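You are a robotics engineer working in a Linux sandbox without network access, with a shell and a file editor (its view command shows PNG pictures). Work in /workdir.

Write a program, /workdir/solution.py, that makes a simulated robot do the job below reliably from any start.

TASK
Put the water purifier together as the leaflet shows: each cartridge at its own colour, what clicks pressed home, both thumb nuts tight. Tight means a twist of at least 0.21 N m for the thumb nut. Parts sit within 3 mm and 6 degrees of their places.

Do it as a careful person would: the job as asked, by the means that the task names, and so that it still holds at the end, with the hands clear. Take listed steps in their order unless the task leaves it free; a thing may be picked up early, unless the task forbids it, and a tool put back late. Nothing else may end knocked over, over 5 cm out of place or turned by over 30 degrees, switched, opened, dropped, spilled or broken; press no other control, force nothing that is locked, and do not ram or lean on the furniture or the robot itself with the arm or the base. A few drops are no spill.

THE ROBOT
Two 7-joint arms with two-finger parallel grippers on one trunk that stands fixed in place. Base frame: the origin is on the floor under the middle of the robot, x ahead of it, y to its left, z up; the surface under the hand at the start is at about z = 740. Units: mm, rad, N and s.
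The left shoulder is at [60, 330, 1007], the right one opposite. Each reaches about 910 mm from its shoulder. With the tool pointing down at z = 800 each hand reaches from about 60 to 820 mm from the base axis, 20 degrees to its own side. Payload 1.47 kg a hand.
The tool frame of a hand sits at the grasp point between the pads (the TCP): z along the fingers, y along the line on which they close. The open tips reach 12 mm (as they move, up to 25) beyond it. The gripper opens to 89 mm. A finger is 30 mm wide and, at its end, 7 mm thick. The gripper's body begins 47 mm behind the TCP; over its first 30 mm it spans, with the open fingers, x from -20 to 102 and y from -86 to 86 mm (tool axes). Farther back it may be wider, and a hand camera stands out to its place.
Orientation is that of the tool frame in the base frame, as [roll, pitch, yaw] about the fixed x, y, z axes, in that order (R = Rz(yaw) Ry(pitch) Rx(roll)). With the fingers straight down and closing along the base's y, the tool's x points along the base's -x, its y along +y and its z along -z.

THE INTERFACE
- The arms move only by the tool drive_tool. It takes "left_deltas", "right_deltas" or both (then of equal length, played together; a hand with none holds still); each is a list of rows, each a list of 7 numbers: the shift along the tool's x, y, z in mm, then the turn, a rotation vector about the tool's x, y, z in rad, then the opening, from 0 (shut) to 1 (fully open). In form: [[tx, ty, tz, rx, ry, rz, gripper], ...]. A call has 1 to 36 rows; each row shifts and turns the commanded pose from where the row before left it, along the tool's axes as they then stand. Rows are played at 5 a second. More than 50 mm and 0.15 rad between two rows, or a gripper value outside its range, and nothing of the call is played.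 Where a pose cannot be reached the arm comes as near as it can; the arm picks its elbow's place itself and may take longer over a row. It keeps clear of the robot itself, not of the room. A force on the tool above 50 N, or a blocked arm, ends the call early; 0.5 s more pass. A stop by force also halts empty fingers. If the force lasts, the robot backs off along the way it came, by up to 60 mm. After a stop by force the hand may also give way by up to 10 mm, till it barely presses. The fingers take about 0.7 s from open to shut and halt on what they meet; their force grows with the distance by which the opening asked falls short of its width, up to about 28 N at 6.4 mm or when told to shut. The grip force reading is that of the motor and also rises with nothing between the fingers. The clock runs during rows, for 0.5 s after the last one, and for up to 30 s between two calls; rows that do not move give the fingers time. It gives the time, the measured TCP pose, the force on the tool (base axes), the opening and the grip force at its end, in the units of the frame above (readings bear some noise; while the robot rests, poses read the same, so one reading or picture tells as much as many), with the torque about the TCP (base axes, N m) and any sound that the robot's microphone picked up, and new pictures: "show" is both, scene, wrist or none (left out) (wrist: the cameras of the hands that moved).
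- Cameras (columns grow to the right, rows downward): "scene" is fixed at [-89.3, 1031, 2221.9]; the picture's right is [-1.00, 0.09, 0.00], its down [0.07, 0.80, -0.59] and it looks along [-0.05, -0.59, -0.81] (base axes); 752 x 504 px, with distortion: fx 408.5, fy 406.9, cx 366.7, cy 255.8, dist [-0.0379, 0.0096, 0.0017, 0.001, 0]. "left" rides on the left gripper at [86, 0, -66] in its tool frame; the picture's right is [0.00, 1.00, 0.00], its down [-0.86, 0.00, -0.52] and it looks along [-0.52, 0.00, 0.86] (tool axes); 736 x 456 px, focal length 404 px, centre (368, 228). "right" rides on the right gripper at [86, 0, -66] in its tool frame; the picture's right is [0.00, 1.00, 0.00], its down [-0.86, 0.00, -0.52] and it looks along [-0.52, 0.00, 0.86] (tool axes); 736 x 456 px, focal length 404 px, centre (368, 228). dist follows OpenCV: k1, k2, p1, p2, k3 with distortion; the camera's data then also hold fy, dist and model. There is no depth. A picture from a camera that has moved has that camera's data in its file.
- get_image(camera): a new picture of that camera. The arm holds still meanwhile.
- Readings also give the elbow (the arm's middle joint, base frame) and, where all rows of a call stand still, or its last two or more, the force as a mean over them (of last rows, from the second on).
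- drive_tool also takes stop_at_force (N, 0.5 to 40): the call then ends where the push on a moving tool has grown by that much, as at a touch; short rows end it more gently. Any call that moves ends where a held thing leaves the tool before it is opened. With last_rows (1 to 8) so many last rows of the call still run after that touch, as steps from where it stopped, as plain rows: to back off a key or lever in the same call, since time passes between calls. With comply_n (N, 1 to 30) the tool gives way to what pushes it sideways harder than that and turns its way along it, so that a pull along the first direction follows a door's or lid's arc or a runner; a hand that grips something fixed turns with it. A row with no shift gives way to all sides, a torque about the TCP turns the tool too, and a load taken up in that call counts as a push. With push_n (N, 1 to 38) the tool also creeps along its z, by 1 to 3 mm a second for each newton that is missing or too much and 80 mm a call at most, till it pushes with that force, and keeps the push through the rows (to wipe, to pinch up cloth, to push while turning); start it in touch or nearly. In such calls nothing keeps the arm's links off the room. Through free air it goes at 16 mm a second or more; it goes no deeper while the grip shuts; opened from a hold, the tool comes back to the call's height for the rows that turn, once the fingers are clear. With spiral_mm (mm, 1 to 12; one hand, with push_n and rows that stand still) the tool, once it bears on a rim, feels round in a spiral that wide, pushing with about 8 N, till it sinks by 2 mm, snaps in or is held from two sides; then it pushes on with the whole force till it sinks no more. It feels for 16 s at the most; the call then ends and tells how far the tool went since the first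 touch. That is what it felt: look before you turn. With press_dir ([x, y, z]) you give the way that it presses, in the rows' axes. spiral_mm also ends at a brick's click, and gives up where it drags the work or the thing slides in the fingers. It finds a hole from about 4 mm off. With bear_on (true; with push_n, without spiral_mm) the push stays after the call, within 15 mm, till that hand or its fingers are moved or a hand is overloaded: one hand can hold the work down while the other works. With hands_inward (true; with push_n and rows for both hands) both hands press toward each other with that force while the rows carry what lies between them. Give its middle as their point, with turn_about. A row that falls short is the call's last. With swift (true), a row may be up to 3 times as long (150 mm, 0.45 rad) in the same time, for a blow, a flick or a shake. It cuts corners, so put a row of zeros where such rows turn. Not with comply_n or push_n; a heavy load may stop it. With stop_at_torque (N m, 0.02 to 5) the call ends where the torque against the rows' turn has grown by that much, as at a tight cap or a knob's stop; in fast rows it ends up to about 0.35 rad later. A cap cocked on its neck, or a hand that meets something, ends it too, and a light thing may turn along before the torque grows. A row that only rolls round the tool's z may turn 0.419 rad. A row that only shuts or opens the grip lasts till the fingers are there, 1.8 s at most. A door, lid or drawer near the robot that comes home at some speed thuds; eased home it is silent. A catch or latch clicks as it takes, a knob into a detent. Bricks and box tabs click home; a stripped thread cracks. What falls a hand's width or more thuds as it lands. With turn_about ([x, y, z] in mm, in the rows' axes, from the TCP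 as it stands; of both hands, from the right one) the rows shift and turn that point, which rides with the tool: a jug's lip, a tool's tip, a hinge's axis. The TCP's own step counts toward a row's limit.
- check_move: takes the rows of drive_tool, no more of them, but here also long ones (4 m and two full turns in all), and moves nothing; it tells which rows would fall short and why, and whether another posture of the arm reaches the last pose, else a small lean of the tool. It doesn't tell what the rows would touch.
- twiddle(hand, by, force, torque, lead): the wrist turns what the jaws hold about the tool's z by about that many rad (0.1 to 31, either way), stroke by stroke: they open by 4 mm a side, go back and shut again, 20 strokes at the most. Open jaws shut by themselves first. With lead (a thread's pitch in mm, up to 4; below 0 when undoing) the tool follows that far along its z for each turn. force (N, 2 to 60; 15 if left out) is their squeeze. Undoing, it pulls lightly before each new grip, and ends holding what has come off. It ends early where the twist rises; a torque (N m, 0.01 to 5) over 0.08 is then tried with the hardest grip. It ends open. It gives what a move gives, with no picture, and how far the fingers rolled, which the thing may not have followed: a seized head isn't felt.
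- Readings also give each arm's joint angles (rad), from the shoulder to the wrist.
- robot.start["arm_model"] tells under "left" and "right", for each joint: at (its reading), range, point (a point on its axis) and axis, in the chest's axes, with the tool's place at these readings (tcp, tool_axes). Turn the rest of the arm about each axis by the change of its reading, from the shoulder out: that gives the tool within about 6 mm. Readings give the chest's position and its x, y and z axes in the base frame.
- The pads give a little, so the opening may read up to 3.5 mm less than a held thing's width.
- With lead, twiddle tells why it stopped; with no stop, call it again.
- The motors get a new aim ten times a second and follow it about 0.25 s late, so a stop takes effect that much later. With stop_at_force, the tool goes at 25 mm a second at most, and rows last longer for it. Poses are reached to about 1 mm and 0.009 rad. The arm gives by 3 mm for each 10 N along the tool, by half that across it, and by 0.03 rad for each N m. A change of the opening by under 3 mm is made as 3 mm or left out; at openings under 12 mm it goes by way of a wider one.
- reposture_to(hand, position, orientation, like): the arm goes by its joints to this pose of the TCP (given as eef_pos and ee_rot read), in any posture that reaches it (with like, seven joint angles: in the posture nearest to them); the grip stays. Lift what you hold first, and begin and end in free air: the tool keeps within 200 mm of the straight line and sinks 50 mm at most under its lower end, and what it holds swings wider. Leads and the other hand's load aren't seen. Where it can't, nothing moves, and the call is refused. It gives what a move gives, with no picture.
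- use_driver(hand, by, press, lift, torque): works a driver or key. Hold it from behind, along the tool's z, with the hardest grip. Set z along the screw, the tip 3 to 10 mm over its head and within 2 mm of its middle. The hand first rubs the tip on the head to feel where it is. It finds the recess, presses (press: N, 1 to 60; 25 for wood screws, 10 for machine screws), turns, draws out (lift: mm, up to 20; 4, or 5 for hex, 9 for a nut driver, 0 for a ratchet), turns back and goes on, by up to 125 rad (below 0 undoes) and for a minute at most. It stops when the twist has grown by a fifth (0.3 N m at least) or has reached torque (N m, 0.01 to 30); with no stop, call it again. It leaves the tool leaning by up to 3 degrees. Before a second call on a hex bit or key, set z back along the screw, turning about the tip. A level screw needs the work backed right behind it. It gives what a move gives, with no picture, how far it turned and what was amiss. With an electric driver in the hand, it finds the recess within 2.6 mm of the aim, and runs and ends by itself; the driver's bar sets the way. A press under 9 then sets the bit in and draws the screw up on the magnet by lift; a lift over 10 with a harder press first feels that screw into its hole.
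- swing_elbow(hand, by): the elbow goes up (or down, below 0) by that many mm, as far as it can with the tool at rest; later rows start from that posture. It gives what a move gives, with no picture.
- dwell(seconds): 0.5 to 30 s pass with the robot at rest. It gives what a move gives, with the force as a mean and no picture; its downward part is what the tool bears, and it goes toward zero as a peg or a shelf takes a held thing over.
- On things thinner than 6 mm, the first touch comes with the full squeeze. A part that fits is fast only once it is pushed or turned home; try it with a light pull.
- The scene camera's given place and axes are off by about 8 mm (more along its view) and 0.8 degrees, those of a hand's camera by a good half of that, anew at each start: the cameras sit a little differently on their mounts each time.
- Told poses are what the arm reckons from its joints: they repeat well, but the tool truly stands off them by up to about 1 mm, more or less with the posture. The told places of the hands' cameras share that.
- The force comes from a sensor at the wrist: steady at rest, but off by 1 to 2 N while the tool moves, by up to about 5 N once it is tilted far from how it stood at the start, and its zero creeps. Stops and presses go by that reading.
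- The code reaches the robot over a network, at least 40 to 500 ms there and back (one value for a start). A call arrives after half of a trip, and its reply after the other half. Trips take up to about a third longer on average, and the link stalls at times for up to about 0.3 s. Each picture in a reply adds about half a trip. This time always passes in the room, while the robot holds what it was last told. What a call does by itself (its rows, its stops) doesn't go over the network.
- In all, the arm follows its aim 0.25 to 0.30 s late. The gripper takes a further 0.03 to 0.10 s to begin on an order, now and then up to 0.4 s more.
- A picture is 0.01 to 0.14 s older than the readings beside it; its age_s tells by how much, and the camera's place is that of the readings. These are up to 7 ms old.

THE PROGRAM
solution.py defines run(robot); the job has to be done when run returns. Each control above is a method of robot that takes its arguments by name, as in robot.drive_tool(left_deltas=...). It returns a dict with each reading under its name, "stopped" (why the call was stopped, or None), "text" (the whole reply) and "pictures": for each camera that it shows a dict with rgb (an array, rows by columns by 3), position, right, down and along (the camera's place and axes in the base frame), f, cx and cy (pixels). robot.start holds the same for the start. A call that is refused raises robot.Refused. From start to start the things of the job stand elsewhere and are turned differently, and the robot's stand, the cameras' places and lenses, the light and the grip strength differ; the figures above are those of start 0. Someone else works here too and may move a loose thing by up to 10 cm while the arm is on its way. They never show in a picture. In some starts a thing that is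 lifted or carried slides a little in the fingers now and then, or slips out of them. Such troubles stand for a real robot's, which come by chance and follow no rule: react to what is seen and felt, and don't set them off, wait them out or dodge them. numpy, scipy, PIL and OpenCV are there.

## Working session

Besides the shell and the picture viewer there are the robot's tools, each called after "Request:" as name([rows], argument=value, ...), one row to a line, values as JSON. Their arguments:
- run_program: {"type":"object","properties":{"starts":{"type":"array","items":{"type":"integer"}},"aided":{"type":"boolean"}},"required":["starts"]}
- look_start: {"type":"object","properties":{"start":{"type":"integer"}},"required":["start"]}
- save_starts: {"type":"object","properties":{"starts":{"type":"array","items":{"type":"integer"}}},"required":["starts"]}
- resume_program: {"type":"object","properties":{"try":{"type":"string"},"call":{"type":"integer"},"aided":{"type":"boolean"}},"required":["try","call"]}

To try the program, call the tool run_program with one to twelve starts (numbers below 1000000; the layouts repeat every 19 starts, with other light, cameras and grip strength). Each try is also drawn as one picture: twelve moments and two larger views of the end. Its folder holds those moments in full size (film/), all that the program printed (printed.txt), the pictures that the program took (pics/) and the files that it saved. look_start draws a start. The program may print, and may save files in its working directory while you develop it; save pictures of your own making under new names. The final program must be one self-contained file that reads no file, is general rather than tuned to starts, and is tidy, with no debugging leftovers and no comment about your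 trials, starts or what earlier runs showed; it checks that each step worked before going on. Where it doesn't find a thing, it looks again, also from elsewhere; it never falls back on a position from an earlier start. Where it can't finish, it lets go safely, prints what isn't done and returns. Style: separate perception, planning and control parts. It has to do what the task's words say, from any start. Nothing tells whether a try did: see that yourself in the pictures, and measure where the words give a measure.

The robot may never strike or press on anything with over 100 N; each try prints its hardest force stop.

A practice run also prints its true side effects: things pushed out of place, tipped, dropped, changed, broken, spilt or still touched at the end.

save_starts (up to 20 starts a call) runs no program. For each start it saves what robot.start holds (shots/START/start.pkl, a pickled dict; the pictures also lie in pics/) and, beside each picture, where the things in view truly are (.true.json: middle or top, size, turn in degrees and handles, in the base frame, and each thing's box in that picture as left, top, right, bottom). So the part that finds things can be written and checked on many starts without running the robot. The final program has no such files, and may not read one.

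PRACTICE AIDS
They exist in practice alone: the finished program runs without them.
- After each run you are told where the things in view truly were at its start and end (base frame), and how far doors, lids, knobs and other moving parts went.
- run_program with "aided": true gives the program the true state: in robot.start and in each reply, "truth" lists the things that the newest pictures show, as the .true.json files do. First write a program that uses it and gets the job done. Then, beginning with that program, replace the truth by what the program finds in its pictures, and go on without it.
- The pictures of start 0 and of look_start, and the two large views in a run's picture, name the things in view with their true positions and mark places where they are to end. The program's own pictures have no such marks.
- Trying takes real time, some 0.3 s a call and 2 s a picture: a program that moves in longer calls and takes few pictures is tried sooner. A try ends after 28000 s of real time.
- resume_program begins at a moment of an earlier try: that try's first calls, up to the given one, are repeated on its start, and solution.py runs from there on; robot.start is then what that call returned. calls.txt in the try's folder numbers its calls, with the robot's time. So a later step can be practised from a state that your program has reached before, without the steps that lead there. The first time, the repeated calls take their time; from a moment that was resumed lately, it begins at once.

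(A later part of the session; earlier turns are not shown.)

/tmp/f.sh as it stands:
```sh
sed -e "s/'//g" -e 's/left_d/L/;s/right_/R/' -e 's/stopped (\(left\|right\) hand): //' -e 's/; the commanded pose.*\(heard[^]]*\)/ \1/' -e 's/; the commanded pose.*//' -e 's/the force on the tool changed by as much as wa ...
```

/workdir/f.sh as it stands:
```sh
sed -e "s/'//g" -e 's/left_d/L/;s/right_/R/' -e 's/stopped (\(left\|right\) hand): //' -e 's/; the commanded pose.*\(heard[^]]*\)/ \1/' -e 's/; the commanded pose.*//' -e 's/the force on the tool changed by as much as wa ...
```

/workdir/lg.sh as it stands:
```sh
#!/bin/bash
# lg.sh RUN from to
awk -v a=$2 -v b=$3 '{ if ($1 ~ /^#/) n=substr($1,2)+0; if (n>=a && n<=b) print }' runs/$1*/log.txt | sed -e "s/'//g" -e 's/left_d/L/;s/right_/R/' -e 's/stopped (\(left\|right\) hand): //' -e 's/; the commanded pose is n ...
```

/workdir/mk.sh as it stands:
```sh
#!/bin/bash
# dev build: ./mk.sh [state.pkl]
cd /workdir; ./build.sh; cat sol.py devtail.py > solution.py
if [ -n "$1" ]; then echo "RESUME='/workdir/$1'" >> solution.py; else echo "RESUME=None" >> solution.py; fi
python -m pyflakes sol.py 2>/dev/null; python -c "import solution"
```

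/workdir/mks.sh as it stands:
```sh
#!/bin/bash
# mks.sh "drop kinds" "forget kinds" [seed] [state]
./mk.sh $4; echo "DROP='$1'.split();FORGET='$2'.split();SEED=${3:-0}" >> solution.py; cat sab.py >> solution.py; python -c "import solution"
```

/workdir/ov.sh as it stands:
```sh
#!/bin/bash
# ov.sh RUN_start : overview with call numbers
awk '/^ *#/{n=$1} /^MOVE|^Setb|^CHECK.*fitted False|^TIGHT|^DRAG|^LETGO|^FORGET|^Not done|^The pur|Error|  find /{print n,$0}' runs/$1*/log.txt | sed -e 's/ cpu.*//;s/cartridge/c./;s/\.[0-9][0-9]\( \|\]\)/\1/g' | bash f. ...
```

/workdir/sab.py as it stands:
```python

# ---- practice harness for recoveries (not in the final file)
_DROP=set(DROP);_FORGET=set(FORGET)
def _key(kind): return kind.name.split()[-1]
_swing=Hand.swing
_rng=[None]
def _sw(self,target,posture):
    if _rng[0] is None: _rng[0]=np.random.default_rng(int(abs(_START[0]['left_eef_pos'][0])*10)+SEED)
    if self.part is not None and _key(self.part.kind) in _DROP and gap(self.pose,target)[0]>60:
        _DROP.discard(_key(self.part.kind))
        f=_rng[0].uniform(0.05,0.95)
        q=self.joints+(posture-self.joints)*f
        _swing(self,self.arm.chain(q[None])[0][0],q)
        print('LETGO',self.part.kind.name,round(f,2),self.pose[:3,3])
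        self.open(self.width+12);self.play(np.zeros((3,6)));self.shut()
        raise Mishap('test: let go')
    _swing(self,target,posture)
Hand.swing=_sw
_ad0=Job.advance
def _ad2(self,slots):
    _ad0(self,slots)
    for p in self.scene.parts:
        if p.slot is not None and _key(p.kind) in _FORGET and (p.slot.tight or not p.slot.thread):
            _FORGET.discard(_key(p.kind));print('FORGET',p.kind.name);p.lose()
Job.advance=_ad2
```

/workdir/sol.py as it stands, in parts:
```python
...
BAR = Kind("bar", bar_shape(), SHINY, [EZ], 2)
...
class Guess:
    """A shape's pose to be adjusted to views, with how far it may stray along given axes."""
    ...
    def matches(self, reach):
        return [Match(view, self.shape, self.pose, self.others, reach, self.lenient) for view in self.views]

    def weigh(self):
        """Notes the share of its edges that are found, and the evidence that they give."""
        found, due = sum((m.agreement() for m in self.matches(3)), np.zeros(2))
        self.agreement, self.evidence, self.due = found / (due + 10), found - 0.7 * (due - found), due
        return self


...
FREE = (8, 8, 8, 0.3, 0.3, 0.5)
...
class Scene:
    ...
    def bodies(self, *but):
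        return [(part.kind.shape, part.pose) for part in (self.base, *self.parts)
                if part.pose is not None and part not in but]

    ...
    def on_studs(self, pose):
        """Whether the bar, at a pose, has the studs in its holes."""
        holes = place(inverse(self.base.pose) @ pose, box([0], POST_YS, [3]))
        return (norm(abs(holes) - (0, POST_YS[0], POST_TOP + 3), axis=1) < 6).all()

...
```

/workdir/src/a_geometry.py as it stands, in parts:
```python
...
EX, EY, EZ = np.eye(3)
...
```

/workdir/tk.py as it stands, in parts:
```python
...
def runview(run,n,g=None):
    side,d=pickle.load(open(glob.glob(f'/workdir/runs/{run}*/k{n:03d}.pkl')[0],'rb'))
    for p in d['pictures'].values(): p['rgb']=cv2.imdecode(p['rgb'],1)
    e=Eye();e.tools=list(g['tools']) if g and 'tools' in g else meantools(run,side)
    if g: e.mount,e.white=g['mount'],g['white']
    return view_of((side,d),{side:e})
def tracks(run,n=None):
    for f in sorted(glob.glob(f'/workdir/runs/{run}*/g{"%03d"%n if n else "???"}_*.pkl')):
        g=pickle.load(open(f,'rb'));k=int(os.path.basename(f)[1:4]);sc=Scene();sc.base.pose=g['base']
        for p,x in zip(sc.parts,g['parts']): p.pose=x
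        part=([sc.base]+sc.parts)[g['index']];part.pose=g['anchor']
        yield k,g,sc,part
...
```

```bash
cd /workdir && for r in 034_start55 034_start52; do echo == $r; ./ov.sh $r 105 | grep -v "^#2[0-9] find"; done
```

```text
== 034_start55
#26 MOVE blue c. left goal cost 0+0+0.4 lean 10 10 from [605 235 799.9 ] to [ 644 -115 761.3 ]
#44 FORGET blue c.
#50 find blue c. True [ 646 -116 813] up [-0 0 1. ] agree 0.98
#50 MOVE blue c. right goal cost 0+0+0 lean 4 0 from [ 646 -116 813] to [ 645 -115 761]
#61 MOVE green c. left goal cost 0+3.6+1.1 lean 58 32 from [572 154 772] to [644 -55 761.7 ]
#82 MOVE red c. left stage cost 0.7+0.5+6.9 lean 32 58 from [654 163 772.4 ] to [400. 20. 740]
#102 MOVE red c. right goal cost 0+0+0 lean 0 0 from [399.5 19 791] to [ 645 -175 761]
#121 MOVE yellow c. left stage cost 2+1.1+6.9 lean 35 58 from [666 259 772] to [380. -60. 740]
#141 MOVE yellow c. left goal cost 0+0+0 lean 1 0 from [379 -61 791] to [645 5 761]
#159 MOVE link right goal cost 0+0.1+0.3 lean 10 10 from [ 765 -429 759] to [645 -25 851]
#178 FORGET link
#183 find link True [644 -24 860] up [0. 0 1. ] agree 0.85
#183 MOVE link left goal cost 0+0.1+0.4 lean 19 20 from [644 -24 860] to [645 -24 851]
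#195 MOVE link right goal cost 1.8+0+1 lean 9 10 from [ 773 -321 758] to [ 645 -145 851]
#201 Setback: the fingers did not close on the link
#209 find link False 
#209 find link True [ 744 -390 759] up [-0. -0. 1.] agree 0.70
#209 MOVE link right goal cost 0+0+0.5 lean 10 10 from [ 744 -390 759] to [ 645 -145 851]
#229 MOVE bar right goal cost 0+1.6+0.4 lean 20 20 from [754 -85 764] to [645 -84 871]
#249 FORGET bar
#254 find bar True [645 -84 874] up [-0. 0. 1.] agree 0.98
#254 MOVE bar right goal cost 0+0.3+0.2 lean 0 0 from [645 -84 874] to [645 -84 871]
#275 MOVE thumb nut left goal cost 0+0+0.3 lean 0 0 from [528 253 756] to [645 54 877]
#335 TIGHT True
#335 FORGET thumb nut
#341 find thumb nut True [645 54 885] up [-0 0 1. ] agree 0.75
#341 MOVE thumb nut left goal cost 0+0.5+0.3 lean 2 0 from [645 54 885] to [646 54 877.5 ]
#365 TIGHT True
#365 MOVE thumb nut right goal cost 0+3+0.8 lean 16 20 from [475 202.8 751] to [ 645 -225 877]
#427 TIGHT True
#427 MOVE knob right goal cost 0+0+0.5 lean 0 0 from [ 679 -331 760] to [565 5 767]
#446 FORGET knob
#455 find knob True [564 5 778] up [ 0 -0 0] agree 0.92
#455 MOVE grid right goal cost 0+0+0.8 lean 5 10 from [ 467 -300 759] to [ 564 -128 761]
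#472 FORGET grid
#477 find grid True [ 564.9 -129 770] up [ 0. -0 1. ] agree 0.79
#477 MOVE knob left goal cost 0+0.9+0.5 lean 6 10 from [564 5 778] to [564 5 767]
#491 MOVE grid right goal cost 0+0.9+0.8 lean 10 10 from [ 564.9 -129 770] to [ 565 -130 761]
#507 MOVE spout right goal cost 0+0+0.1 lean 3 0 from [ 604 -399 801] to [ 564 -204 761]
#526 FORGET spout
#532 find spout True [ 565 -171 812] up [-0. -0 1. ] agree 0.93
#532 MOVE spout right goal cost 0+0.2+0.1 lean 4 0 from [ 565 -171 812] to [ 565 -204 761]
#554 The purifier is put together.
== 034_start52
#26 MOVE green c. left stage cost 0+0.4+6.9 lean 32 58 from [617 306 772.2 ] to [380. -40. 740]
#44 MOVE green c. left goal cost 0+0+0.1 lean 9 10 from [379 -39 792] to [694 43 761]
#63 FORGET green c.
#68 find green c. True [694 43 812] up [-0 -0 1. ] agree 0.99
#68 MOVE green c. left goal cost 0+0+0.1 lean 9 10 from [694 43 812] to [694 45 761]
#79 MOVE red c. left stage cost 0+0.2+8 lean 10 10 from [754 231 772.3 ] to [490.4 0. 763]
#97 MOVE red c. left goal cost 0+1.2+2.8 lean 45 45 from [439 -1 763] to [694 -74 761]
#119 MOVE yellow c. left stage cost 4+1+8 lean 18 10 from [733 400 772] to [490.4 0. 763]
#136 MOVE yellow c. right goal cost 0+3.6+1.4 lean 59 32 from [439 2 763] to [696 103 761]
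#155 DRAG blue c. left cost -5 lean 0 from [627 397 772] by [-42 -42 0. ]
#172 find blue c. True [585 355 772] up [ 1. 0 -0. ] agree 0.91
#172 MOVE blue c. left stage cost 2.7+0.8+6.9 lean 32 58 from [585 355 772] to [380. -40. 740]
#189 MOVE blue c. right goal cost 0+0+0.1 lean 10 10 from [380 -40 791] to [695 -16 761]
#209 MOVE link right goal cost 0+0+0.5 lean 10 10 from [ 745 -271.2 759] to [695 -45 851]
#214 find link True [ 763 -206 759] up [-0. 0. 1.] agree 0.96
#214 MOVE link right goal cost 0+0+0.5 lean 10 10 from [ 763 -206 759] to [695 -45 851]
#230 FORGET link
#235 find link True [695 -46 861] up [ 0 -0. 1. ] agree 0.89
#235 MOVE link right goal cost 0+0.2+0.4 lean 20 20 from [695 -46 861] to [695 -46 851]
#246 MOVE link right stage cost 3+0.3+4.8 lean 26 22 from [ 843 -283 759] to [440. -0. 740]
#263 MOVE link left goal cost 0+0.2+0.4 lean 20 20 from [440 -0 751] to [695 73 851]
#281 MOVE bar left goal cost 6.7+3.5+1.7 lean 33 33 from [804 13 764.2 ] to [695 12 872]
#299 FORGET bar
#304 find bar True [695 14 875] up [-0. -0. 1.] agree 0.94
#304 MOVE bar left goal cost 0+0.3+0.4 lean 20 20 from [695 14 875] to [696 12 873. ]
#323 MOVE thumb nut left goal cost 0+0+0.1 lean 0 0 from [483 274 747] to [696 152.5 877]
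#388 TIGHT True
#388 FORGET thumb nut
#394 find thumb nut True [694.3 154.2 885] up [-0 0 1. ] agree 0.82
#394 MOVE thumb nut left goal cost 0+0+0.2 lean 6 10 from [694.3 154.2 885] to [694 153 877]
#397 find thumb nut True [544 397 756] up [0. 0. 1.] agree 0.91
#418 TIGHT True
#418 MOVE thumb nut left goal cost 0+0.4+2 lean 32 32 from [544 397 756] to [ 693 -126 878]
#488 TIGHT True
#488 MOVE knob right goal cost 0+0+0.5 lean 10 10 from [ 767 -389 760] to [615 103 767]
#506 FORGET knob
#513 find knob True [614.5 103 778] up [-0 -0 0] agree 0.88
#513 MOVE grid right goal cost 0+0+0.8 lean 8 0 from [ 511 -183 756] to [615 -31 761]
#531 FORGET grid
#537 find grid True [616 -32 770] up [0 0 1. ] agree 0.92
#537 MOVE knob left goal cost 0+0.5+0.5 lean 5 10 from [614.5 103 778] to [615 103 767]
#549 MOVE grid left goal cost 0+0.8+0.8 lean 1 0 from [616 -32 770] to [616 -30 761]
#566 MOVE spout right goal cost 0+0+0.1 lean 3 0 from [ 654 -301 801] to [ 616 -106 761]
#587 FORGET spout
#593 find spout True [616.5 -75 815] up [-0. -0 1. ] agree 0.90
#593 MOVE spout right goal cost 0+0+0.1 lean 2 0 from [616.5 -75 815] to [ 616 -107 761]
#615 The purifier is put together.
```

```bash
cd /workdir && ./lg.sh 034_start55 197 201 400 | grep -v route | bash f.sh 150; ./lg.sh 034_start55 55 61 400 | grep -v route | bash f.sh 190;  ./lg.sh 034_start55 537 546 400 | grep -v route | bash f.sh 170; Z=.66 python tk.py 034_start55 $(ls runs/034_start55/k*.pkl | sed 's/.*k0*//;s/.pkl//' | awk '$1>=195&&$1<=209')
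```

```text
 #197 t430 repos {positi: [280,450,1080],like: [-0.5,-0.78,-0,2.36,-0,1.56,-0.5]} -> [279.6,450,1080.3] F [0,0,0.5] Tz -0.01 w 34.4 q [-0.49,-0.78,-0,
 #198 t432.8 repos {positi: [756.52,-298.63,828.46],like: [0.08,0.86,-0,1.21,-0.13,0.97,1.22]} -> [756.9,-299,828.4] F [-0.4,-0.2,-0.4] Tz 0.01 w 31.4
 #199 t433.8 drive {R: 1x[0,0,0,0,0,0,0.36],show: wrist} -> [756.5,-298.9,828.9] F [0.2,-0.5,-0.1] Tz 0 w 31.4
 track link agree 0.94 due 788 shift [0.5 0.45 0.84] turn [ 0.69 0.5 -0.38] at [ 774.03 -320.96 759.12]
 #200 t437.3 drive {R: 13x[0.07,-0.08,3.76,-0,-0,0,0.36],stop_a: 6} -> [763.8,-303.4,779.7] F [0.1,-0.7,0.3] Tz 0.01 w 31.4
 #201 t438.6 drive {R: 1x[0,0,0,0,0,0,0]} -> [763.9,-303.8,780.1] F [0.1,-0.3,-0.2] Tz 0.01 w 0
Setback: the fingers did not close on the link
 #55 t131.4 drive {R: 1x[0,0,0,0,0,0,0]} -> [648.3,-117.6,842.6] F [-0.5,-0.5,0.6] Tz -0.03 w 45.5
 #56 t132.9 drive {R: 13x[-0.08,0.09,-1.92,0,0,0,0],stop_a: 7} -> [648.1,-117.6,842.7] F [-0.3,0,0.1] Tz -0.02 w 45.5 q ["stopped in row 4: FORCE
 #57 t134.2 drive {R: 3x[-1,0.95,0.03,0.01,0.01,-0,0],stop_a: 12} -> [644.3,-115.1,842.7] F [1.1,-0.2,0.1] Tz -0.02 w 45.5
 #58 t138.8 drive {R: 26x[-0,-0.01,1.98,0,0,0,0],stop_a: 34,comply: 3} -> [646.5,-114.8,835.6] F [-0.9,-0.4,0] Tz -0.05 w 46.2 q ["stopped in row 20: FORCE
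 #59 t139.9 drive {R: 1x[0,0,0,0,0,0,0.63]} -> [646.6,-114.8,836.7] F [0.2,-0.1,0] Tz 0 w 56.2
 #60 t141.5 drive {R: 4x[0,0,-12.5,0,0,0,0.63]} -> [648.6,-114,885.7] F [0.4,-0.3,-0.6] Tz 0 w 56.2
 #61 t142.4 drive {R: 1x[0,0,0,0,0,0,0.63],show: wrist} -> [649.1,-114,886.7] F [0.4,-0.2,-0.1] Tz 0 w 56.2
 track base agree 0.99 due 3708 shift [0.06 0.12 0.14] turn [-0.01 0.07 -0.02] at [608.03 -85.07 824.19]
 track blue cartridge agree 0.97 due 1336 shift [0.89 0.39 0.56] turn [-0.25 1.19 -0.13] at [ 645.32 -114.78 812.8 ]
CHECK blue cartridge clicked False fitted True
MOVE green cartridge left goal cost 0+3.6+1.1 lean 58 32 from [572.45 154.09 772.55] to [644.37 -55.29 761.7 ]
 #537 t1102.8 drive {R: 1x[0,0,0,0,0,0,0]} -> [565.2,-202.7,828.1] F [0.9,-0.3,0.1] Tz 0.03 w 10
 #538 t1104.3 drive {R: 13x[0.13,0.02,-1.92,0,0,0,0],stop_a: 7} -> [565.2,-202.7,828.1] F [-0.3,-0.5,0.2] Tz 0.03 w 10 q ["stopped in row 3: FORCE
 #539 t1105.5 drive {R: 2x[1.02,0.15,0.04,0,-0.03,0.01,0],stop_a: 12} -> [565.2,-204.2,827.9] F [0,0.6,0.3] Tz 0.03 w 10
 #540 t1109.2 drive {R: 25x[-0,-0,2,0,0,0,0],stop_a: 34,comply: 3} -> [565.7,-204.1,826] F [-3.8,-0.5,2] Tz 0.04 w 10 q ["stopped in row 15: FORCE
 #541 t1110.4 drive {R: 1x[0,0,0,0,0,0,0.22]} -> [566.2,-204.2,825.6] F [0.1,-0.3,0] Tz 0.02 w 20
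 #542 t1112 drive {R: 4x[0,0,-12.5,0,0,0,0.22]} -> [567.5,-203.4,875.6] F [0.4,-0.4,0.2] Tz 0.03 w 20
 #543 t1112.9 drive {R: 1x[0,0,0,0,0,0,0.22],show: wrist} -> [567.7,-203.7,875.7] F [0.2,-0.1,0] Tz 0.03 w 20
 track base agree 0.98 due 2013 shift [0.32 0.28 0.11] turn [-0. 0.03 -0.08] at [608.65 -84.47 823.57]
 track spout agree 0.95 due 688 shift [0.25 0.05 0.01] turn [-0.43 0.09 -0.35] at [ 565.32 -172.4 814.42]
CHECK spout clicked False fitted True
 #544 t1114.8 drive {L: 1x[0,0,0,0,0,0,1]} -> [280,449.9,1080.3] F [0.5,0,0.9] Tz 0.01 w 88.8
 #545 t1116 drive {R: 2x[0.03,-0.79,-24.83,-0,-0,-0,0.22]} -> [570,-203.3,925] F [0.2,-0.5,-0.3] Tz 0.03 w 20
 #546 t1119.5 repos {positi: [280,-450,1080],like: [-0.5,-0.78,0,2.36,0,1.56,-0.5]} -> [279.8,-450,1080.4] F [0.5,-0.3,0.3] Tz 0.03 w 20 q [-0.49,-0.78,-0.01,2.36,-0,1.56Traceback (most recent call last):
  File "/workdir/tk.py", line 34, in <module>
    sheet(ims,2 if z>.75 else 3)
    ~~~~~^^^^^^^^^^^^^^^^^^^^^^^
  File "/workdir/sv.py", line 5, in sheet
    h=max(i.shape[0] for i in ims);w=max(i.shape[1] for i in ims)
ValueError: max() iterable argument is empty
```

View /workdir/v/a.png

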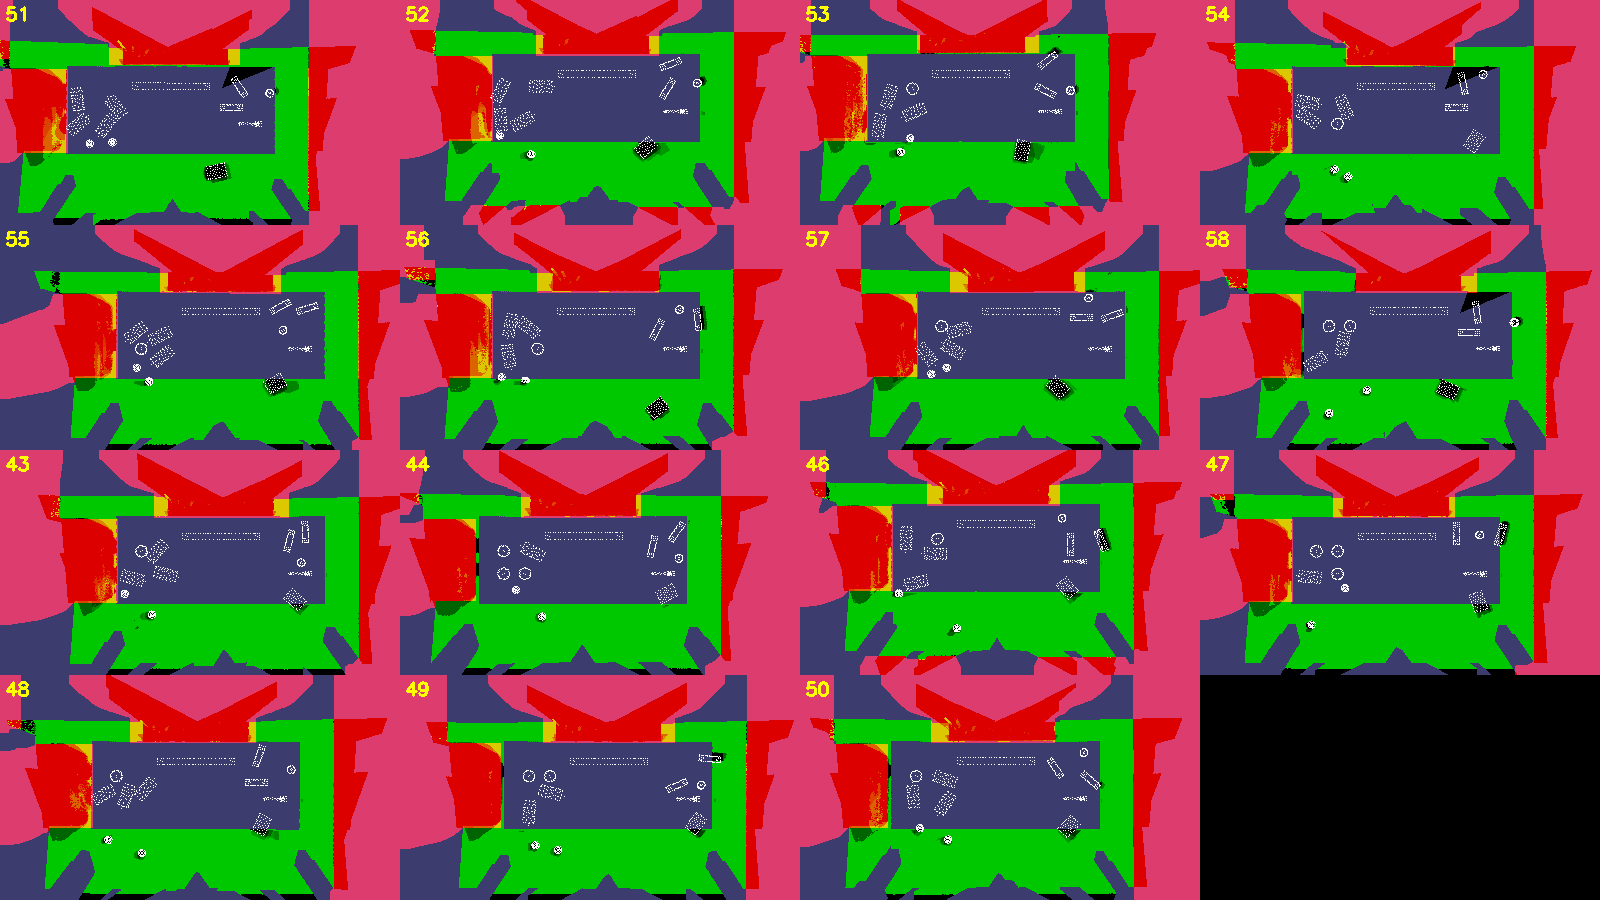

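```bash
cd /workdir && ./mks.sh "cartridge link bar nut knob grid spout" ""
```

```text
(no output)
```

Request:
run_program(starts=[43,47,53,57])

```text
start 43: the program ran to its end; ended at 1880 s after 929 calls; force stops 0; side effects: none; picture: runs/035_start43/film.png
truly, at the start (base frame, mm): clamp bar middle [755.0, -85.0, 764.0], turned -90.0 degrees; drip grid middle [501.0, -379.0, 759.0], turned -131.0 degrees; sediment cartridge middle [695.0, 235.0, 799.0], turned -90.0 degrees; carbon cartridge middle [602.0, 134.0, 772.0], turned -14.0 degrees; membrane cartridge middle [587.0, 266.0, 772.0], turned -15.0 degrees; mineral cartridge middle [691.0, 174.0, 772.0], turned 49.0 degrees; link piece middle [736.0, -357.0, 759.0], turned -15.0 degrees; link piece middle [772.0, -421.0, 759.0], turned -177.0 degrees; thumb nut middle [442.0, 191.0, 747.0], turned 25.0 degrees; thumb nut middle [525.0, 301.0, 756.0], turned 75.0 degrees; spout middle [605.0, -400.0, 800.0], turned -90.0 degrees; flow knob middle [649.0, -404.0, 760.0], turned -149.0 degrees; purifier base middle [608.0, -85.0, 823.0], turned -90.0 degrees; brown purifier board middle [655.0, -85.0, 751.0], turned -90.0 degrees; blue shorts middle [620.0, 441.0, 777.0], its own corners (two of the hem, then the upper outer ends) [[609.0, 396.0, 745.0], [739.0, 405.0, 745.0], [738.0, 509.0, 750.0], [589.0, 535.0, 746.0]], the middle of its top edge [695.0, 462.0, 745.0], 18% lying open; washing basket middle [640.0, 448.0, 780.0], turned 0.0 degrees
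truly, at the end (base frame, mm): clamp bar middle [726.0, -77.0, 762.0], turned -87.0 degrees; sediment cartridge middle [646.0, 5.0, 811.0], turned 61.0 degrees; carbon cartridge middle [646.0, -55.0, 811.0], turned 146.0 degrees; membrane cartridge middle [647.0, -115.0, 813.0], turned 88.0 degrees; mineral cartridge middle [645.0, -175.0, 812.0], turned -119.0 degrees; link piece middle [646.0, -145.0, 862.0], turned -96.0 degrees; link piece middle [646.0, -25.0, 861.0], turned -90.0 degrees; thumb nut middle [646.0, 55.0, 885.0], turned 17.0 degrees; thumb nut middle [646.0, -225.0, 879.0], turned 98.0 degrees; spout middle [605.0, -399.0, 800.0], turned -90.0 degrees
truly, parts that move: rice bin lever slides from 0 (shut) to 40 (open) mm: -0 at the start, -0 to -0 on the way, -0 at the end; hall end sliding door slides from 660 (shut) to 0 (open) mm: 0 at the start, 0 to 0 on the way, 0 at the end
Setback: the fingers did not close on the thumb nut
Setback: the fingers did not close on the thumb nut
Setback: the fingers did not close on the thumb nut
Setback: the fingers did not close on the thumb nut
Not done: fit the knob, fit the grid, fit the spout, tighten the thumb cpu 214

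start 47: the program ran to its end; ended at 1087 s after 548 calls; force stops 0; side effects: none; picture: runs/035_start47/film.png
truly, at the start (base frame, mm): clamp bar middle [755.0, 15.0, 764.0], turned -90.0 degrees; drip grid middle [493.0, -313.0, 759.0], turned 20.0 degrees; sediment cartridge middle [695.0, 335.0, 799.0], turned -90.0 degrees; carbon cartridge middle [605.0, 250.0, 799.0], turned -90.0 degrees; membrane cartridge middle [593.0, 366.0, 772.0], turned -5.0 degrees; mineral cartridge middle [695.0, 250.0, 799.0], turned -90.0 degrees; link piece middle [766.0, -226.0, 759.0], turned -179.0 degrees; link piece middle [760.0, -402.0, 757.0], turned -17.0 degrees; thumb nut middle [548.0, 220.0, 756.0], turned -162.0 degrees; thumb nut middle [402.0, 355.0, 747.0], turned 27.0 degrees; spout middle [605.0, -300.0, 800.0], turned -90.0 degrees; flow knob middle [760.0, -318.0, 760.0], turned -127.0 degrees; purifier base middle [609.0, 15.0, 823.0], turned -90.0 degrees; brown purifier board middle [655.0, 15.0, 751.0], turned -90.0 degrees
truly, at the end (base frame, mm): clamp bar middle [760.0, 15.0, 764.0], turned -93.0 degrees; drip grid middle [566.0, -31.0, 771.0], turned 90.0 degrees; sediment cartridge middle [645.0, 104.0, 812.0], turned 136.0 degrees; carbon cartridge middle [645.0, 44.0, 811.0], turned -125.0 degrees; membrane cartridge middle [646.0, -16.0, 811.0], turned -40.0 degrees; mineral cartridge middle [646.0, -76.0, 811.0], turned -33.0 degrees; link piece middle [645.0, 74.0, 861.0], turned -90.0 degrees; link piece middle [646.0, -46.0, 861.0], turned -90.0 degrees; thumb nut middle [646.0, -126.0, 885.0], turned -37.0 degrees; thumb nut middle [645.0, 154.0, 885.0], turned 6.0 degrees; spout middle [566.0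, -73.0, 814.0], turned -90.0 degrees; flow knob middle [565.0, 104.0, 778.0], turned -146.0 degrees
truly, parts that move: rice bin lever slides from 0 (shut) to 40 (open) mm: -0 at the start, -0 to -0 on the way, -0 at the end; hall end sliding door slides from 660 (shut) to 0 (open) mm: 0 at the start, 0 to 0 on the way, 0 at the end
Setback: stopped (left hand): the held thing left the tool; the comman
Setback: stopped in row 5 (left hand): the held thing left the tool; t
Setback: stopped (left hand): the held thing left the tool; the comman
The purifier is put together. cpu 98

start 53: the program ran to its end; ended at 1702 s after 783 calls; force stops 0; side effects: none; picture: runs/035_start53/film.png
truly, at the start (base frame, mm): clamp bar middle [805.0, 115.0, 764.0], turned -90.0 degrees; drip grid middle [499.0, -90.0, 755.0], turned 170.0 degrees; sediment cartridge middle [709.0, 445.0, 772.0], turned 72.0 degrees; carbon cartridge middle [650.0, 347.0, 772.0], turned 23.0 degrees; membrane cartridge middle [592.0, 484.0, 772.0], turned -97.0 degrees; mineral cartridge middle [745.0, 350.0, 799.0], turned -90.0 degrees; link piece middle [737.0, -182.0, 759.0], turned -118.0 degrees; link piece middle [859.0, -191.0, 759.0], turned -52.0 degrees; thumb nut middle [547.0, 360.0, 756.0], turned -10.0 degrees; thumb nut middle [492.0, 396.0, 747.0], turned 114.0 degrees; spout middle [655.0, -200.0, 801.0], turned -90.0 degrees; flow knob middle [738.0, -281.0, 760.0], turned 101.0 degrees; blue shorts middle [669.0, 642.0, 777.0], its own corners (two of the hem, then the upper outer ends) [[659.0, 596.0, 745.0], [789.0, 605.0, 745.0], [787.0, 710.0, 750.0], [639.0, 735.0, 746.0]], the middle of its top edge [745.0, 662.0, 745.0], 18% lying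 open; washing basket middle [690.0, 648.0, 780.0], turned 0.0 degrees
truly, at the end (base frame, mm): clamp bar middle [409.0, 103.0, 748.0], turned 23.0 degrees; drip grid middle [616.0, 69.0, 771.0], turned -90.0 degrees; sediment cartridge middle [696.0, 205.0, 811.0], turned 9.0 degrees; carbon cartridge middle [696.0, 144.0, 812.0], turned -107.0 degrees; membrane cartridge middle [696.0, 85.0, 811.0], turned -43.0 degrees; mineral cartridge middle [696.0, 25.0, 811.0], turned -169.0 degrees; link piece middle [696.0, 55.0, 861.0], turned 90.0 degrees; link piece middle [696.0, 175.0, 861.0], turned 90.0 degrees; thumb nut middle [696.0, -25.0, 885.0], turned 141.0 degrees; thumb nut middle [696.0, 255.0, 885.0], turned -88.0 degrees; spout middle [616.0, 27.0, 814.0], turned -90.0 degrees; flow knob middle [616.0, 205.0, 778.0], turned -139.0 degrees
truly, parts that move: hall end sliding door slides from 660 (shut) to 0 (open) mm: 0 at the start, 0 to 0 on the way, 0 at the end
Setback: no way to take the link
Setback: no way to take the link
Setback: no way to take the link
Setback: stopped (right hand): the held thing left the tool; the comma
The purifier is put together. cpu 278

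start 57: the program ran to its end; ended at 1198 s after 592 calls; force stops 0; side effects: none; picture: runs/035_start57/film.png
truly, at the start (base frame, mm): clamp bar middle [755.0, -85.0, 764.0], turned -90.0 degrees; drip grid middle [452.0, -231.0, 756.0], turned 46.0 degrees; sediment cartridge middle [695.0, 235.0, 799.0], turned -90.0 degrees; carbon cartridge middle [604.0, 193.0, 772.0], turned 149.0 degrees; membrane cartridge middle [579.0, 293.0, 772.0], turned 129.0 degrees; mineral cartridge middle [681.0, 161.0, 772.0], turned 18.0 degrees; link piece middle [730.0, -325.0, 759.0], turned -90.0 degrees; link piece middle [738.0, -448.0, 759.0], turned -69.0 degrees; thumb nut middle [529.0, 214.0, 756.0], turned 177.0 degrees; thumb nut middle [505.0, 275.0, 756.0], turned -150.0 degrees; spout middle [605.0, -400.0, 801.0], turned -90.0 degrees; flow knob middle [808.0, -354.0, 760.0], turned -62.0 degrees; blue shorts middle [620.0, 441.0, 777.0], its own corners (two of the hem, then the upper outer ends) [[609.0, 396.0, 745.0], [739.0, 405.0, 745.0], [738.0, 509.0, 750.0], [589.0, 535.0, 746.0]], the middle of its top edge [695.0, 462.0, 745.0], 18% lying open; purifier base middle [608.0, -85.0, 823.0], turned -90.0 degrees; washing basket middle [640.0, 448.0, 780.0], turned 0.0 degrees; brown purifier board middle [655.0, -85.0, 751.0], turned -90.0 degrees
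truly, at the end (base frame, mm): clamp bar middle [716.0, -80.0, 752.0], turned -90.0 degrees; drip grid middle [568.0, -130.0, 771.0], turned 90.0 degrees; sediment cartridge middle [647.0, 4.0, 812.0], turned 96.0 degrees; carbon cartridge middle [647.0, -56.0, 812.0], turned 79.0 degrees; membrane cartridge middle [647.0, -116.0, 811.0], turned 100.0 degrees; mineral cartridge middle [648.0, -175.0, 812.0], turned 56.0 degrees; link piece middle [647.0, -25.0, 862.0], turned -89.0 degrees; link piece middle [647.0, -146.0, 861.0], turned -89.0 degrees; thumb nut middle [646.0, 54.0, 885.0], turned -137.0 degrees; thumb nut middle [648.0, -226.0, 885.0], turned 22.0 degrees; spout middle [567.0, -174.0, 814.0], turned -90.0 degrees; flow knob middle [566.0, 4.0, 778.0], turned -24.0 degrees
truly, parts that move: rice bin lever slides from 0 (shut) to 40 (open) mm: -0 at the start, -0 to -0 on the way, -0 at the end; hall end sliding door slides from 660 (shut) to 0 (open) mm: 0 at the start, 0 to 0 on the way, 0 at the end
Setback: the fingers did not close on the bar
Setback: the fingers did not close on the bar
The purifier is put together. cpu 122
```

```bash
cd /workdir && for r in 035_start43 035_start47 035_start53 035_start57; do echo == $r; ./ov.sh $r 100 | grep -v "^#2[0-9] find" | grep -v "Setback: test" | cut -c1-92 | uniq -f1 -c | sed 's/^ *1 //' | awk '!/MOVE/ || /bar|spout|link/' | head -60; done
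```

```text
== 035_start43
#36 LETGO yellow c. 0.1 [685.4 211.1 918. ]
#45 find yellow c. True [715 243 772] up [ 0 0 -0. ] agree 0.92
#45 find red c. True [655 131 772] up [ 0 0 -0. ] agree 0.95
#75 Setback: stopped in row 18: the held thing left the tool
#82 find red c. True [376 58 763] up [ 1. -0 -0. ] agree 0.96
#93 Setback: the held thing left the tool
#99 find red c. False 
#101 find red c. True [ 580 -173 794] up [ 0 -0 0] agree 0.94
#106 find green c. True [591 150 771] up [ 0 -0 -0] agree 0.86
#222 MOVE link right goal cost 0+0+0.3 lean 10 10 from [ 736 -357 759] to [ 646. -145 852.1 
#232 LETGO link 0 [ 698.2 -205.4 950.3]
#241 find link True [ 788 -183 773] up [-0 0 -0] agree 0.88
#241 MOVE link right goal cost 0+0+0.4 lean 10 10 from [ 772.7 -421.5 759] to [646 -25 852. 
#258 MOVE link right stage cost 0+2.1+8.3 lean 46 32 from [ 788 -183 773] to [390. -60. 783]
#276 MOVE link right goal cost 0+1.1+2.8 lean 45 45 from [380 -59 783] to [ 646 -145 852]
#297 MOVE bar right goal cost 0+1.6+0.4 lean 20 20 from [755 -85.6 764] to [645 -85 872]
#307 LETGO bar 0 [703.4 -76. 926.6]
#316 find bar False 
#318 find bar True [645 -85 876.3 ] up [-0. 0. 1.] agree 0.58
#318 MOVE bar right goal cost 0+0.2+0.4 lean 20 20 from [645 -85 876.3 ] to [645 -85 872]
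#325 Setback: the fingers did not close on the bar
#332 find bar True [644 -87.6 877] up [-0. 0. 1.] agree 0.64
#332 MOVE bar left goal cost 0+0.2+0.4 lean 20 20 from [644 -87.6 877] to [645 -85 872]
#338 Setback: the fingers did not close on the bar
#345 find bar False 
#347 find bar True [644 -86.2 872] up [-0. -0. 1.] agree 0.59
#347 MOVE bar right goal cost 0+0.4+0.4 lean 10 10 from [644 -86.2 872] to [645 -85 872]
#358 CHECK bar clicked False fitted False
#358 MOVE bar right goal cost 0+0+0.4 lean 11 10 from [648 -85 886] to [646 -84 872]
#364 Setback: the fingers did not close on the bar
#371 find bar True [648 -80 874] up [0. 0. 1.] agree 0.64
#371 MOVE bar left goal cost 0+0.2+0.4 lean 20 20 from [648 -80 874] to [646 -84 872]
#377 Setback: the fingers did not close on the bar
#384 find bar False 
#386 find bar True [647 -83 874] up [ 0. -0. 1.] agree 0.64
#386 MOVE bar right goal cost 0+0.6+0.4 lean 10 10 from [647 -83 874] to [646 -84 872]
#391 Setback: the fingers did not close on the bar
#398 find bar True [647 -81 876] up [0. 0. 1.] agree 0.58
#398 DRAG bar right cost -2.8 lean 0 from [647 -81 876] by [-60. 0. 0.]
#410 find bar False 
#412 find bar True [646 -83 874.1 ] up [-0. 0. 1.] agree 0.58
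#412 MOVE bar right goal cost 0+1.1+2.8 lean 45 45 from [646 -83 874.1 ] to [646 -84 872]
#418 Setback: the fingers did not close on the bar
#427 find bar True [647 -82 872] up [ 0. -0. 1.] agree 0.57
#427 MOVE bar left goal cost 0+1.2+2.9 lean 45 45 from [647 -82 872] to [646 -84 872]
#433 Setback: the fingers did not close on the bar
#440 find bar True [647.1 -81 870] up [-0. 0. 1.] agree 0.57
#440 MOVE bar right goal cost 5+0.4+0.2 lean 0 0 from [647.1 -81 870] to [646 -84 872]
#462 LETGO thumb nut 0 [639.7 124.1 947.7]
#471 find thumb nut True [694 107.4 756] up [ 0. -0. -1.] agree 0.82
#532 TIGHT True
#550 find thumb nut False 
#557 find thumb nut True [395 -23 754] up [-0 -1. -0. ] agree 0.77
#591 Setback: the thumb nut would not go in
      2 #604 find thumb nut False 
#608 find thumb nut True [ 650 -229 899] up [0 0.4 0.7 ] agree 0.81
#629 CHECK thumb nut clicked False fitted False
#634 find thumb nut True [ 726 -251 756] up [-0. -0. 1.] agree 0.84
#639 Setback: a finger met something on its way to the thumb nut
#644 find thumb nut False 
== 035_start47
#36 LETGO green c. 0 [572.7 234.4 894.8]
#45 find green c. True [640 278.5 771] up [ 0 -0 -0. ] agree 0.88
#128 Setback: the held thing left the tool
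#134 find blue c. True [276 55.6 762.5 ] up [ 1. -0 -0. ] agree 0.94
#153 MOVE link right goal cost 0+0+0.4 lean 10 10 from [ 766.1 -226 758] to [645 -47 850]
#163 LETGO link 0 [664.7 -66.7 973.6]
#172 find link True [ 721 -106 758] up [-0. 0. 1.] agree 0.89
#172 MOVE link right goal cost 0+0.1+0.5 lean 17 10 from [ 760 -402 755] to [645 -47 850]
#190 MOVE link right goal cost 0+11.4+1.1 lean 32 32 from [ 721 -106 758] to [645 73 850]
#209 MOVE bar left goal cost 1.7+0.5+0.4 lean 22 21 from [754.9 13 762] to [646 13 870]
#217 Setback: stopped in row 5: the held thing left the tool
#225 find bar True [644 13 868] up [ 0. -0. 1.] agree 0.65
#225 MOVE bar right goal cost 0+0.5+0.3 lean 10 10 from [644 13 868] to [646 13 870]
#249 LETGO thumb nut 0 [603.1 169.6 954.5]
#258 find thumb nut True [571 212 755.6 ] up [-0 -0 0] agree 0.93
#270 Setback: the held thing left the tool
#276 find thumb nut True [552.3 260 755] up [-0. -0. 1.] agree 0.96
#335 TIGHT True
      4 #353 find thumb nut False 
#364 find thumb nut True [378 -59 753.8 ] up [ 0 -0 0. ] agree 0.74
#426 TIGHT True
#436 LETGO knob 0 [ 745.1 -218. 885. ]
#445 find knob True [ 744 -218 759] up [-0. -0. 1.] agree 0.91
#473 LETGO grid 0 [ 511.9 -243.7 839.3]
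#482 find grid True [ 513 -242 757] up [-0. 0. 1.] agree 0.89
#498 MOVE spout right goal cost 0+0+0 lean 3 0 from [ 604 -301 799] to [ 565 -106 760]
#510 LETGO spout 0.4 [ 584.3 -243.3 873.8]
#519 find spout True [ 583 -191 767.2 ] up [ 0. -0 0] agree 0.85
#519 MOVE spout right goal cost 0+0.7+1.4 lean 17 32 from [ 583 -191 767.2 ] to [ 565 -106 7
#548 The purifier is put together.
== 035_start53
#36 LETGO red c. 0.6 [745.3 148.7 949.7]
#45 find red c. False 
#45 find red c. True [833 154 786] up [ 0 -0 -0] agree 0.95
#121 find red c. True [443 73.6 763] up [ 0 -0 -0. ] agree 0.92
#144 find thumb nut True [611.9 374 757] up [-0. 0. 1.] agree 0.87
#175 MOVE link right goal cost 0+0.8+2 lean 20 20 from [ 736 -182 759] to [695 53 851.9 ]
#187 LETGO link 0 [658.8 17.7 974.6]
      3 #199 find link False 
#205 find link True [885 -47 784] up [ 0 0 -0] agree 0.59
#205 MOVE link right stage cost 3+1+5.1 lean 36 33 from [ 858 -190 759] to [360. 80. 740]
#224 MOVE link left goal cost 0+0+0.4 lean 10 10 from [360 79 755] to [695 173 851]
#242 MOVE link left stage cost 4.8+19.8+8.3 lean 55 32 from [885 -47 784] to [370. 80. 783]
#247 find link True [806 7 761] up [-0 0 1. ] agree 0.88
#247 MOVE link left stage cost 3+10.7+5.1 lean 35 33 from [806 7 761] to [440. 80. 740]
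#258 Setback: stopped in row 5: the held thing left the tool
#264 find link False 
#264 find link True [779 98 760.6 ] up [-0 -0 0] agree 0.73
#264 DRAG link left cost 24.5 lean 45 from [779 98 760.6 ] by [ 0. 60. 0.]
#277 find link False 
#277 find link True [786 161 763] up [-0 -0 0] agree 0.74
#277 MOVE link left goal cost 1.8+14.9+3.8 lean 43 45 from [786 161 763] to [695 54 852]
#293 Setback: the link is not in the hand as it should be
      5 #305 find link False 
#333 find link True [ 260 -287 750] up [0. 0. 1.] agree 0.68
#333 Setback: no way to take the link
      5 #339 find link False 
#368 find link True [ 260 -287 750] up [-1. 0. -0.] agree 0.64
#368 Setback: no way to take the link
      5 #374 find link False 
#403 find link True [ 260 -287 750] up [0. 0. 1.] agree 0.60
#403 Setback: no way to take the link
      5 #409 find link False 
#438 find link True [ 260 -287 750] up [ 0. -0. 1.] agree 0.61
#438 Setback: no way to take the link
      5 #444 find link False 
#473 find link True [648 102 781] up [-0 0 0] agree 0.56
#473 MOVE link left goal cost 3+1.4+2 lean 47 32 from [648 102 781] to [695 53 852]
#492 MOVE bar left goal cost 1.7+2.2+0.4 lean 22 21 from [804 114 764] to [695 114 872]
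#497 find bar False 
#503 find bar True [696 112.5 873] up [0. 0. 1.] agree 0.62
#503 MOVE bar left goal cost 0+0.6+0.3 lean 10 10 from [696 112.5 873] to [695 114 872]
#524 LETGO thumb nut 0 [622.9 361.1 826.6]
#533 find thumb nut True [622 361 757] up [-0. -0. 1.] agree 0.96
#590 TIGHT True
#657 TIGHT True
#668 Setback: the held thing left the tool
#674 find grid True [511 -66 756] up [-0 0 0] agree 0.98
#703 LETGO knob 0 [642.4 173.6 982.2]
#714 find knob True [640.9 169 772] up [ 0. -0 1. ] agree 0.96
#732 MOVE spout right goal cost 0+0+0.3 lean 3 0 from [ 654 -200 801] to [615 -4 761]
#744 LETGO spout 0 [598.4 -58.3 883.9]
#753 find spout True [586 -1.4 768] up [ 0. -0 0] agree 0.83
#753 MOVE spout right goal cost 0+0.9+1.4 lean 17 32 from [586 -1.4 768] to [615 -4 761]
#783 The purifier is put together.
== 035_start57
#36 LETGO yellow c. 0 [649.1 141.7 965. ]
#45 find yellow c. True [536 90 772] up [ 0 0.2 -0. ] agree 0.96
#89 find red c. True [688 163 772] up [ 1. 0 -0. ] agree 0.94
#91 find green c. False 
#110 find green c. True [586 205 772] up [ 0 0 -0. ] agree 0.94
#172 MOVE link right goal cost 0+0+0.4 lean 10 10 from [ 729.8 -326 759] to [ 645 -145 851]
#183 LETGO link 0 [ 718.4 -262.7 877.5]
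#194 find link True [ 719 -262 759.1 ] up [0. 0. 1.] agree 0.82
#194 MOVE link right goal cost 0+0+0.4 lean 10 10 from [ 737 -448 759. ] to [ 645 -145 851]
#211 MOVE link right goal cost 0+0+1 lean 0 0 from [ 719 -262 759.1 ] to [646 -25 851]
#230 MOVE bar right goal cost 0+1.5+0.4 lean 20 20 from [754 -85 764] to [645 -85 872]
#241 LETGO bar 0 [683.5 -80.5 953.3]
#250 find bar True [646 -85 876] up [-0. 0. 1.] agree 0.59
#250 MOVE bar left goal cost 0+0.2+0.4 lean 20 20 from [646 -85 876] to [645 -85 872]
#256 Setback: the fingers did not close on the bar
#263 find bar True [647 -85 875] up [0. 0. 1.] agree 0.58
#263 MOVE bar left goal cost 0+0.4+0.4 lean 20 20 from [647 -85 875] to [645 -85 872]
#269 Setback: the fingers did not close on the bar
#276 find bar True [647 -81 874] up [-0. 0. 1.] agree 0.58
#276 MOVE bar right goal cost 0+0.6+0.2 lean 0 0 from [647 -81 874] to [645 -85 872]
#298 LETGO thumb nut 0 [544.8 231.2 856.8]
      3 #307 find thumb nut False 
#311 find thumb nut True [546.9 231 759.9 ] up [-0 -0 0] agree 0.72
#368 TIGHT True
#373 find thumb nut False 
#378 find thumb nut True [543 227 756] up [-0. -0. 1.] agree 0.94
#455 TIGHT True
#465 LETGO grid 0 [ 469.4 -208.6 839.6]
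#474 find grid True [ 469 -208.2 757] up [-0 0 0] agree 0.83
#484 LETGO knob 0 [ 787.3 -271.3 910.2]
#494 find knob True [ 785 -272 760] up [-0. -0. 1.] agree 0.95
#530 MOVE spout right goal cost 0+0+0 lean 3 0 from [ 604 -400 800] to [ 567 -206 761]
#542 LETGO spout 0 [ 560.4 -273. 882. ]
      3 #552 find spout False 
#556 find spout True [ 559 -222 768] up [-0. -0 0] agree 0.65
#556 MOVE spout right goal cost 0+1+1.4 lean 17 32 from [ 559 -222 768] to [ 567 -206 761]
#592 The purifier is put together.
```

```bash
cd /workdir && cat > t41.py <<'E'
from tk import *
def spans():
    lines=[(np.array([[x,a,z],[x,b,z]],float),up) for x in(-12.93,12.93) for a,b in((-153.9,-108),(-13,13),(108,153.9)) for z,up in((0,-EZ),(6,EZ))]
    return lines
full=BAR.shape
keep=(abs(full.points[:,1])<14)|(abs(full.points[:,1])>107)
out={}
for run in sys.argv[1:]:
    for k,g,sc,part in tracks(run):
        if part.kind is not BAR or not sc.on_studs(g['pose']): continue
        v=runview(run,k,g)
        gs=Guess(full,g['pose'],[v],sc.bodies(part),FREE,lenient=True).weigh()
        m=gs.matches(3)[0];f=(abs(m.offsets)<m.tolerance)*(m.trust*2).clip(0,1);kk=keep[m.index]
        out.setdefault(run,[]).append(f'{gs.agreement:.2f}/{(f*m.length)[kk].sum()/(m.length[kk].sum()+10):.2f}({m.length[kk].sum():.0f})')
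for r,o in out.items(): print(r,*o)
E
export OMP_NUM_THREADS=1; python t41.py 031_start5{1,2,3,4,5,6,7,8} 030_start4{3,4,6,7,8,9} 030_start50 034_start5{2,5} 035_start{43,47,53,57}; sed -n '/^class Shape/,/^def /p' src/a_geometry.py
```

```text
031_start51 0.99/0.93(138)
031_start53 0.93/0.86(138)
031_start54 0.99/0.96(228)
031_start55 0.99/0.94(148)
031_start56 0.97/0.94(144)
031_start57 0.98/0.91(222)
031_start58 0.99/0.96(278)
030_start43 0.99/0.94(161)
030_start44 0.97/0.97(277) 0.96/0.87(247) 0.97/0.90(249) 0.93/0.81(249) 0.99/0.94(150) 0.99/0.94(150)
030_start46 0.99/0.93(143)
030_start47 0.99/0.96(231) 0.99/0.96(233) 0.97/0.96(251) 0.93/0.76(251) 0.99/0.93(143) 0.99/0.96(261)
030_start48 0.98/0.94(148)
030_start49 0.99/0.94(163)
030_start50 0.99/0.93(139)
034_start52 0.99/0.96(268) 0.98/0.93(232) 0.99/0.96(225)
034_start55 0.97/0.94(148) 0.99/0.96(251) 0.97/0.96(269)
035_start43 0.77/0.49(217) 0.76/0.73(146) 0.74/0.41(261) 0.74/0.58(243) 0.78/0.53(137) 0.61/0.60(507) 0.68/0.53(176) 0.76/0.72(214)
035_start47 0.80/0.60(138)
035_start53 0.76/0.69(137) 0.77/0.64(137)
035_start57 0.80/0.51(145) 0.72/0.56(223) 0.74/0.59(151) 0.70/0.50(139)
class Shape:
    """Solids and marks (a closed line and its normals), with sample points on all edges.
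    Faint marks show in some lights only. Small features, which tell one end or side from
    the other, get a greater weight."""

    def __init__(self, solids, marks=(), faint=(), spacing=3.0):
        self.solids = solids
        self.corners = np.vstack([solid.corners for solid in solids])
        self.centre = (self.corners.min(0) + self.corners.max(0)) / 2
        self.half = self.corners.max(0) - self.centre
        self.radius = norm(self.corners - self.centre, axis=1).max()
        edges = []
        for solid in solids:
            for a, b, n1, n2 in solid.edges:
                sharp = n1 @ n2 < 0.85
                if solid.shows != "none" and not (sharp and solid.shows == "flanks"):
                    edges.append((a, b, n1, n2, sharp and solid.shows == "all", solid.paint,
                                  False, solid.radius < 9 and solid.shows == "outline"))
        for k, (line, normals) in enumerate([*marks, *faint]):
            small = np.ptp(line, axis=0).max() < 12
            edges += [(a, b, normal, normal, True, -1, k >= len(marks), small) for a, b, normal
                      in zip(line, np.roll(line, 1, 0), np.broadcast_to(normals, line.shape))]
        rows = []
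        for a, b, n1, n2, *traits, small in edges:
            count = int(np.ceil(norm(b - a) / spacing))
            rows += [np.r_[a + (b - a) * (k + 0.5) / count, unit(b - a), n1, n2, traits,
                           norm(b - a) / count * (3 if small else 1)] for k in range(count)]
        rows = np.reshape(rows, (-1, 16))
        self.points, self.tangents, self.normals1, self.normals2 = np.split(rows[:, :12], 4, 1)
        self.crease, self.paint, self.faint = rows[:, 12] > 0, rows[:, 13].astype(int), rows[:, 14] > 0
        self.length = rows[:, 15]

    def distance(self, points):
        return np.min([solid.distance(points) for solid in self.solids], 0)

    def hides(self, pose, points, eye, grow):
        back = inverse(pose)
        points, eye = place(back, points), place(back, eye)
        hidden = np.zeros(len(points), bool)
        near = norm(np.cross(self.centre - eye, unit(points - eye)), axis=1) < self.radius + 4
        if near.any():
            hidden[near] = np.any([s.hides(points[near], eye, grow) for s in self.solids], 0)
        return hidden
```

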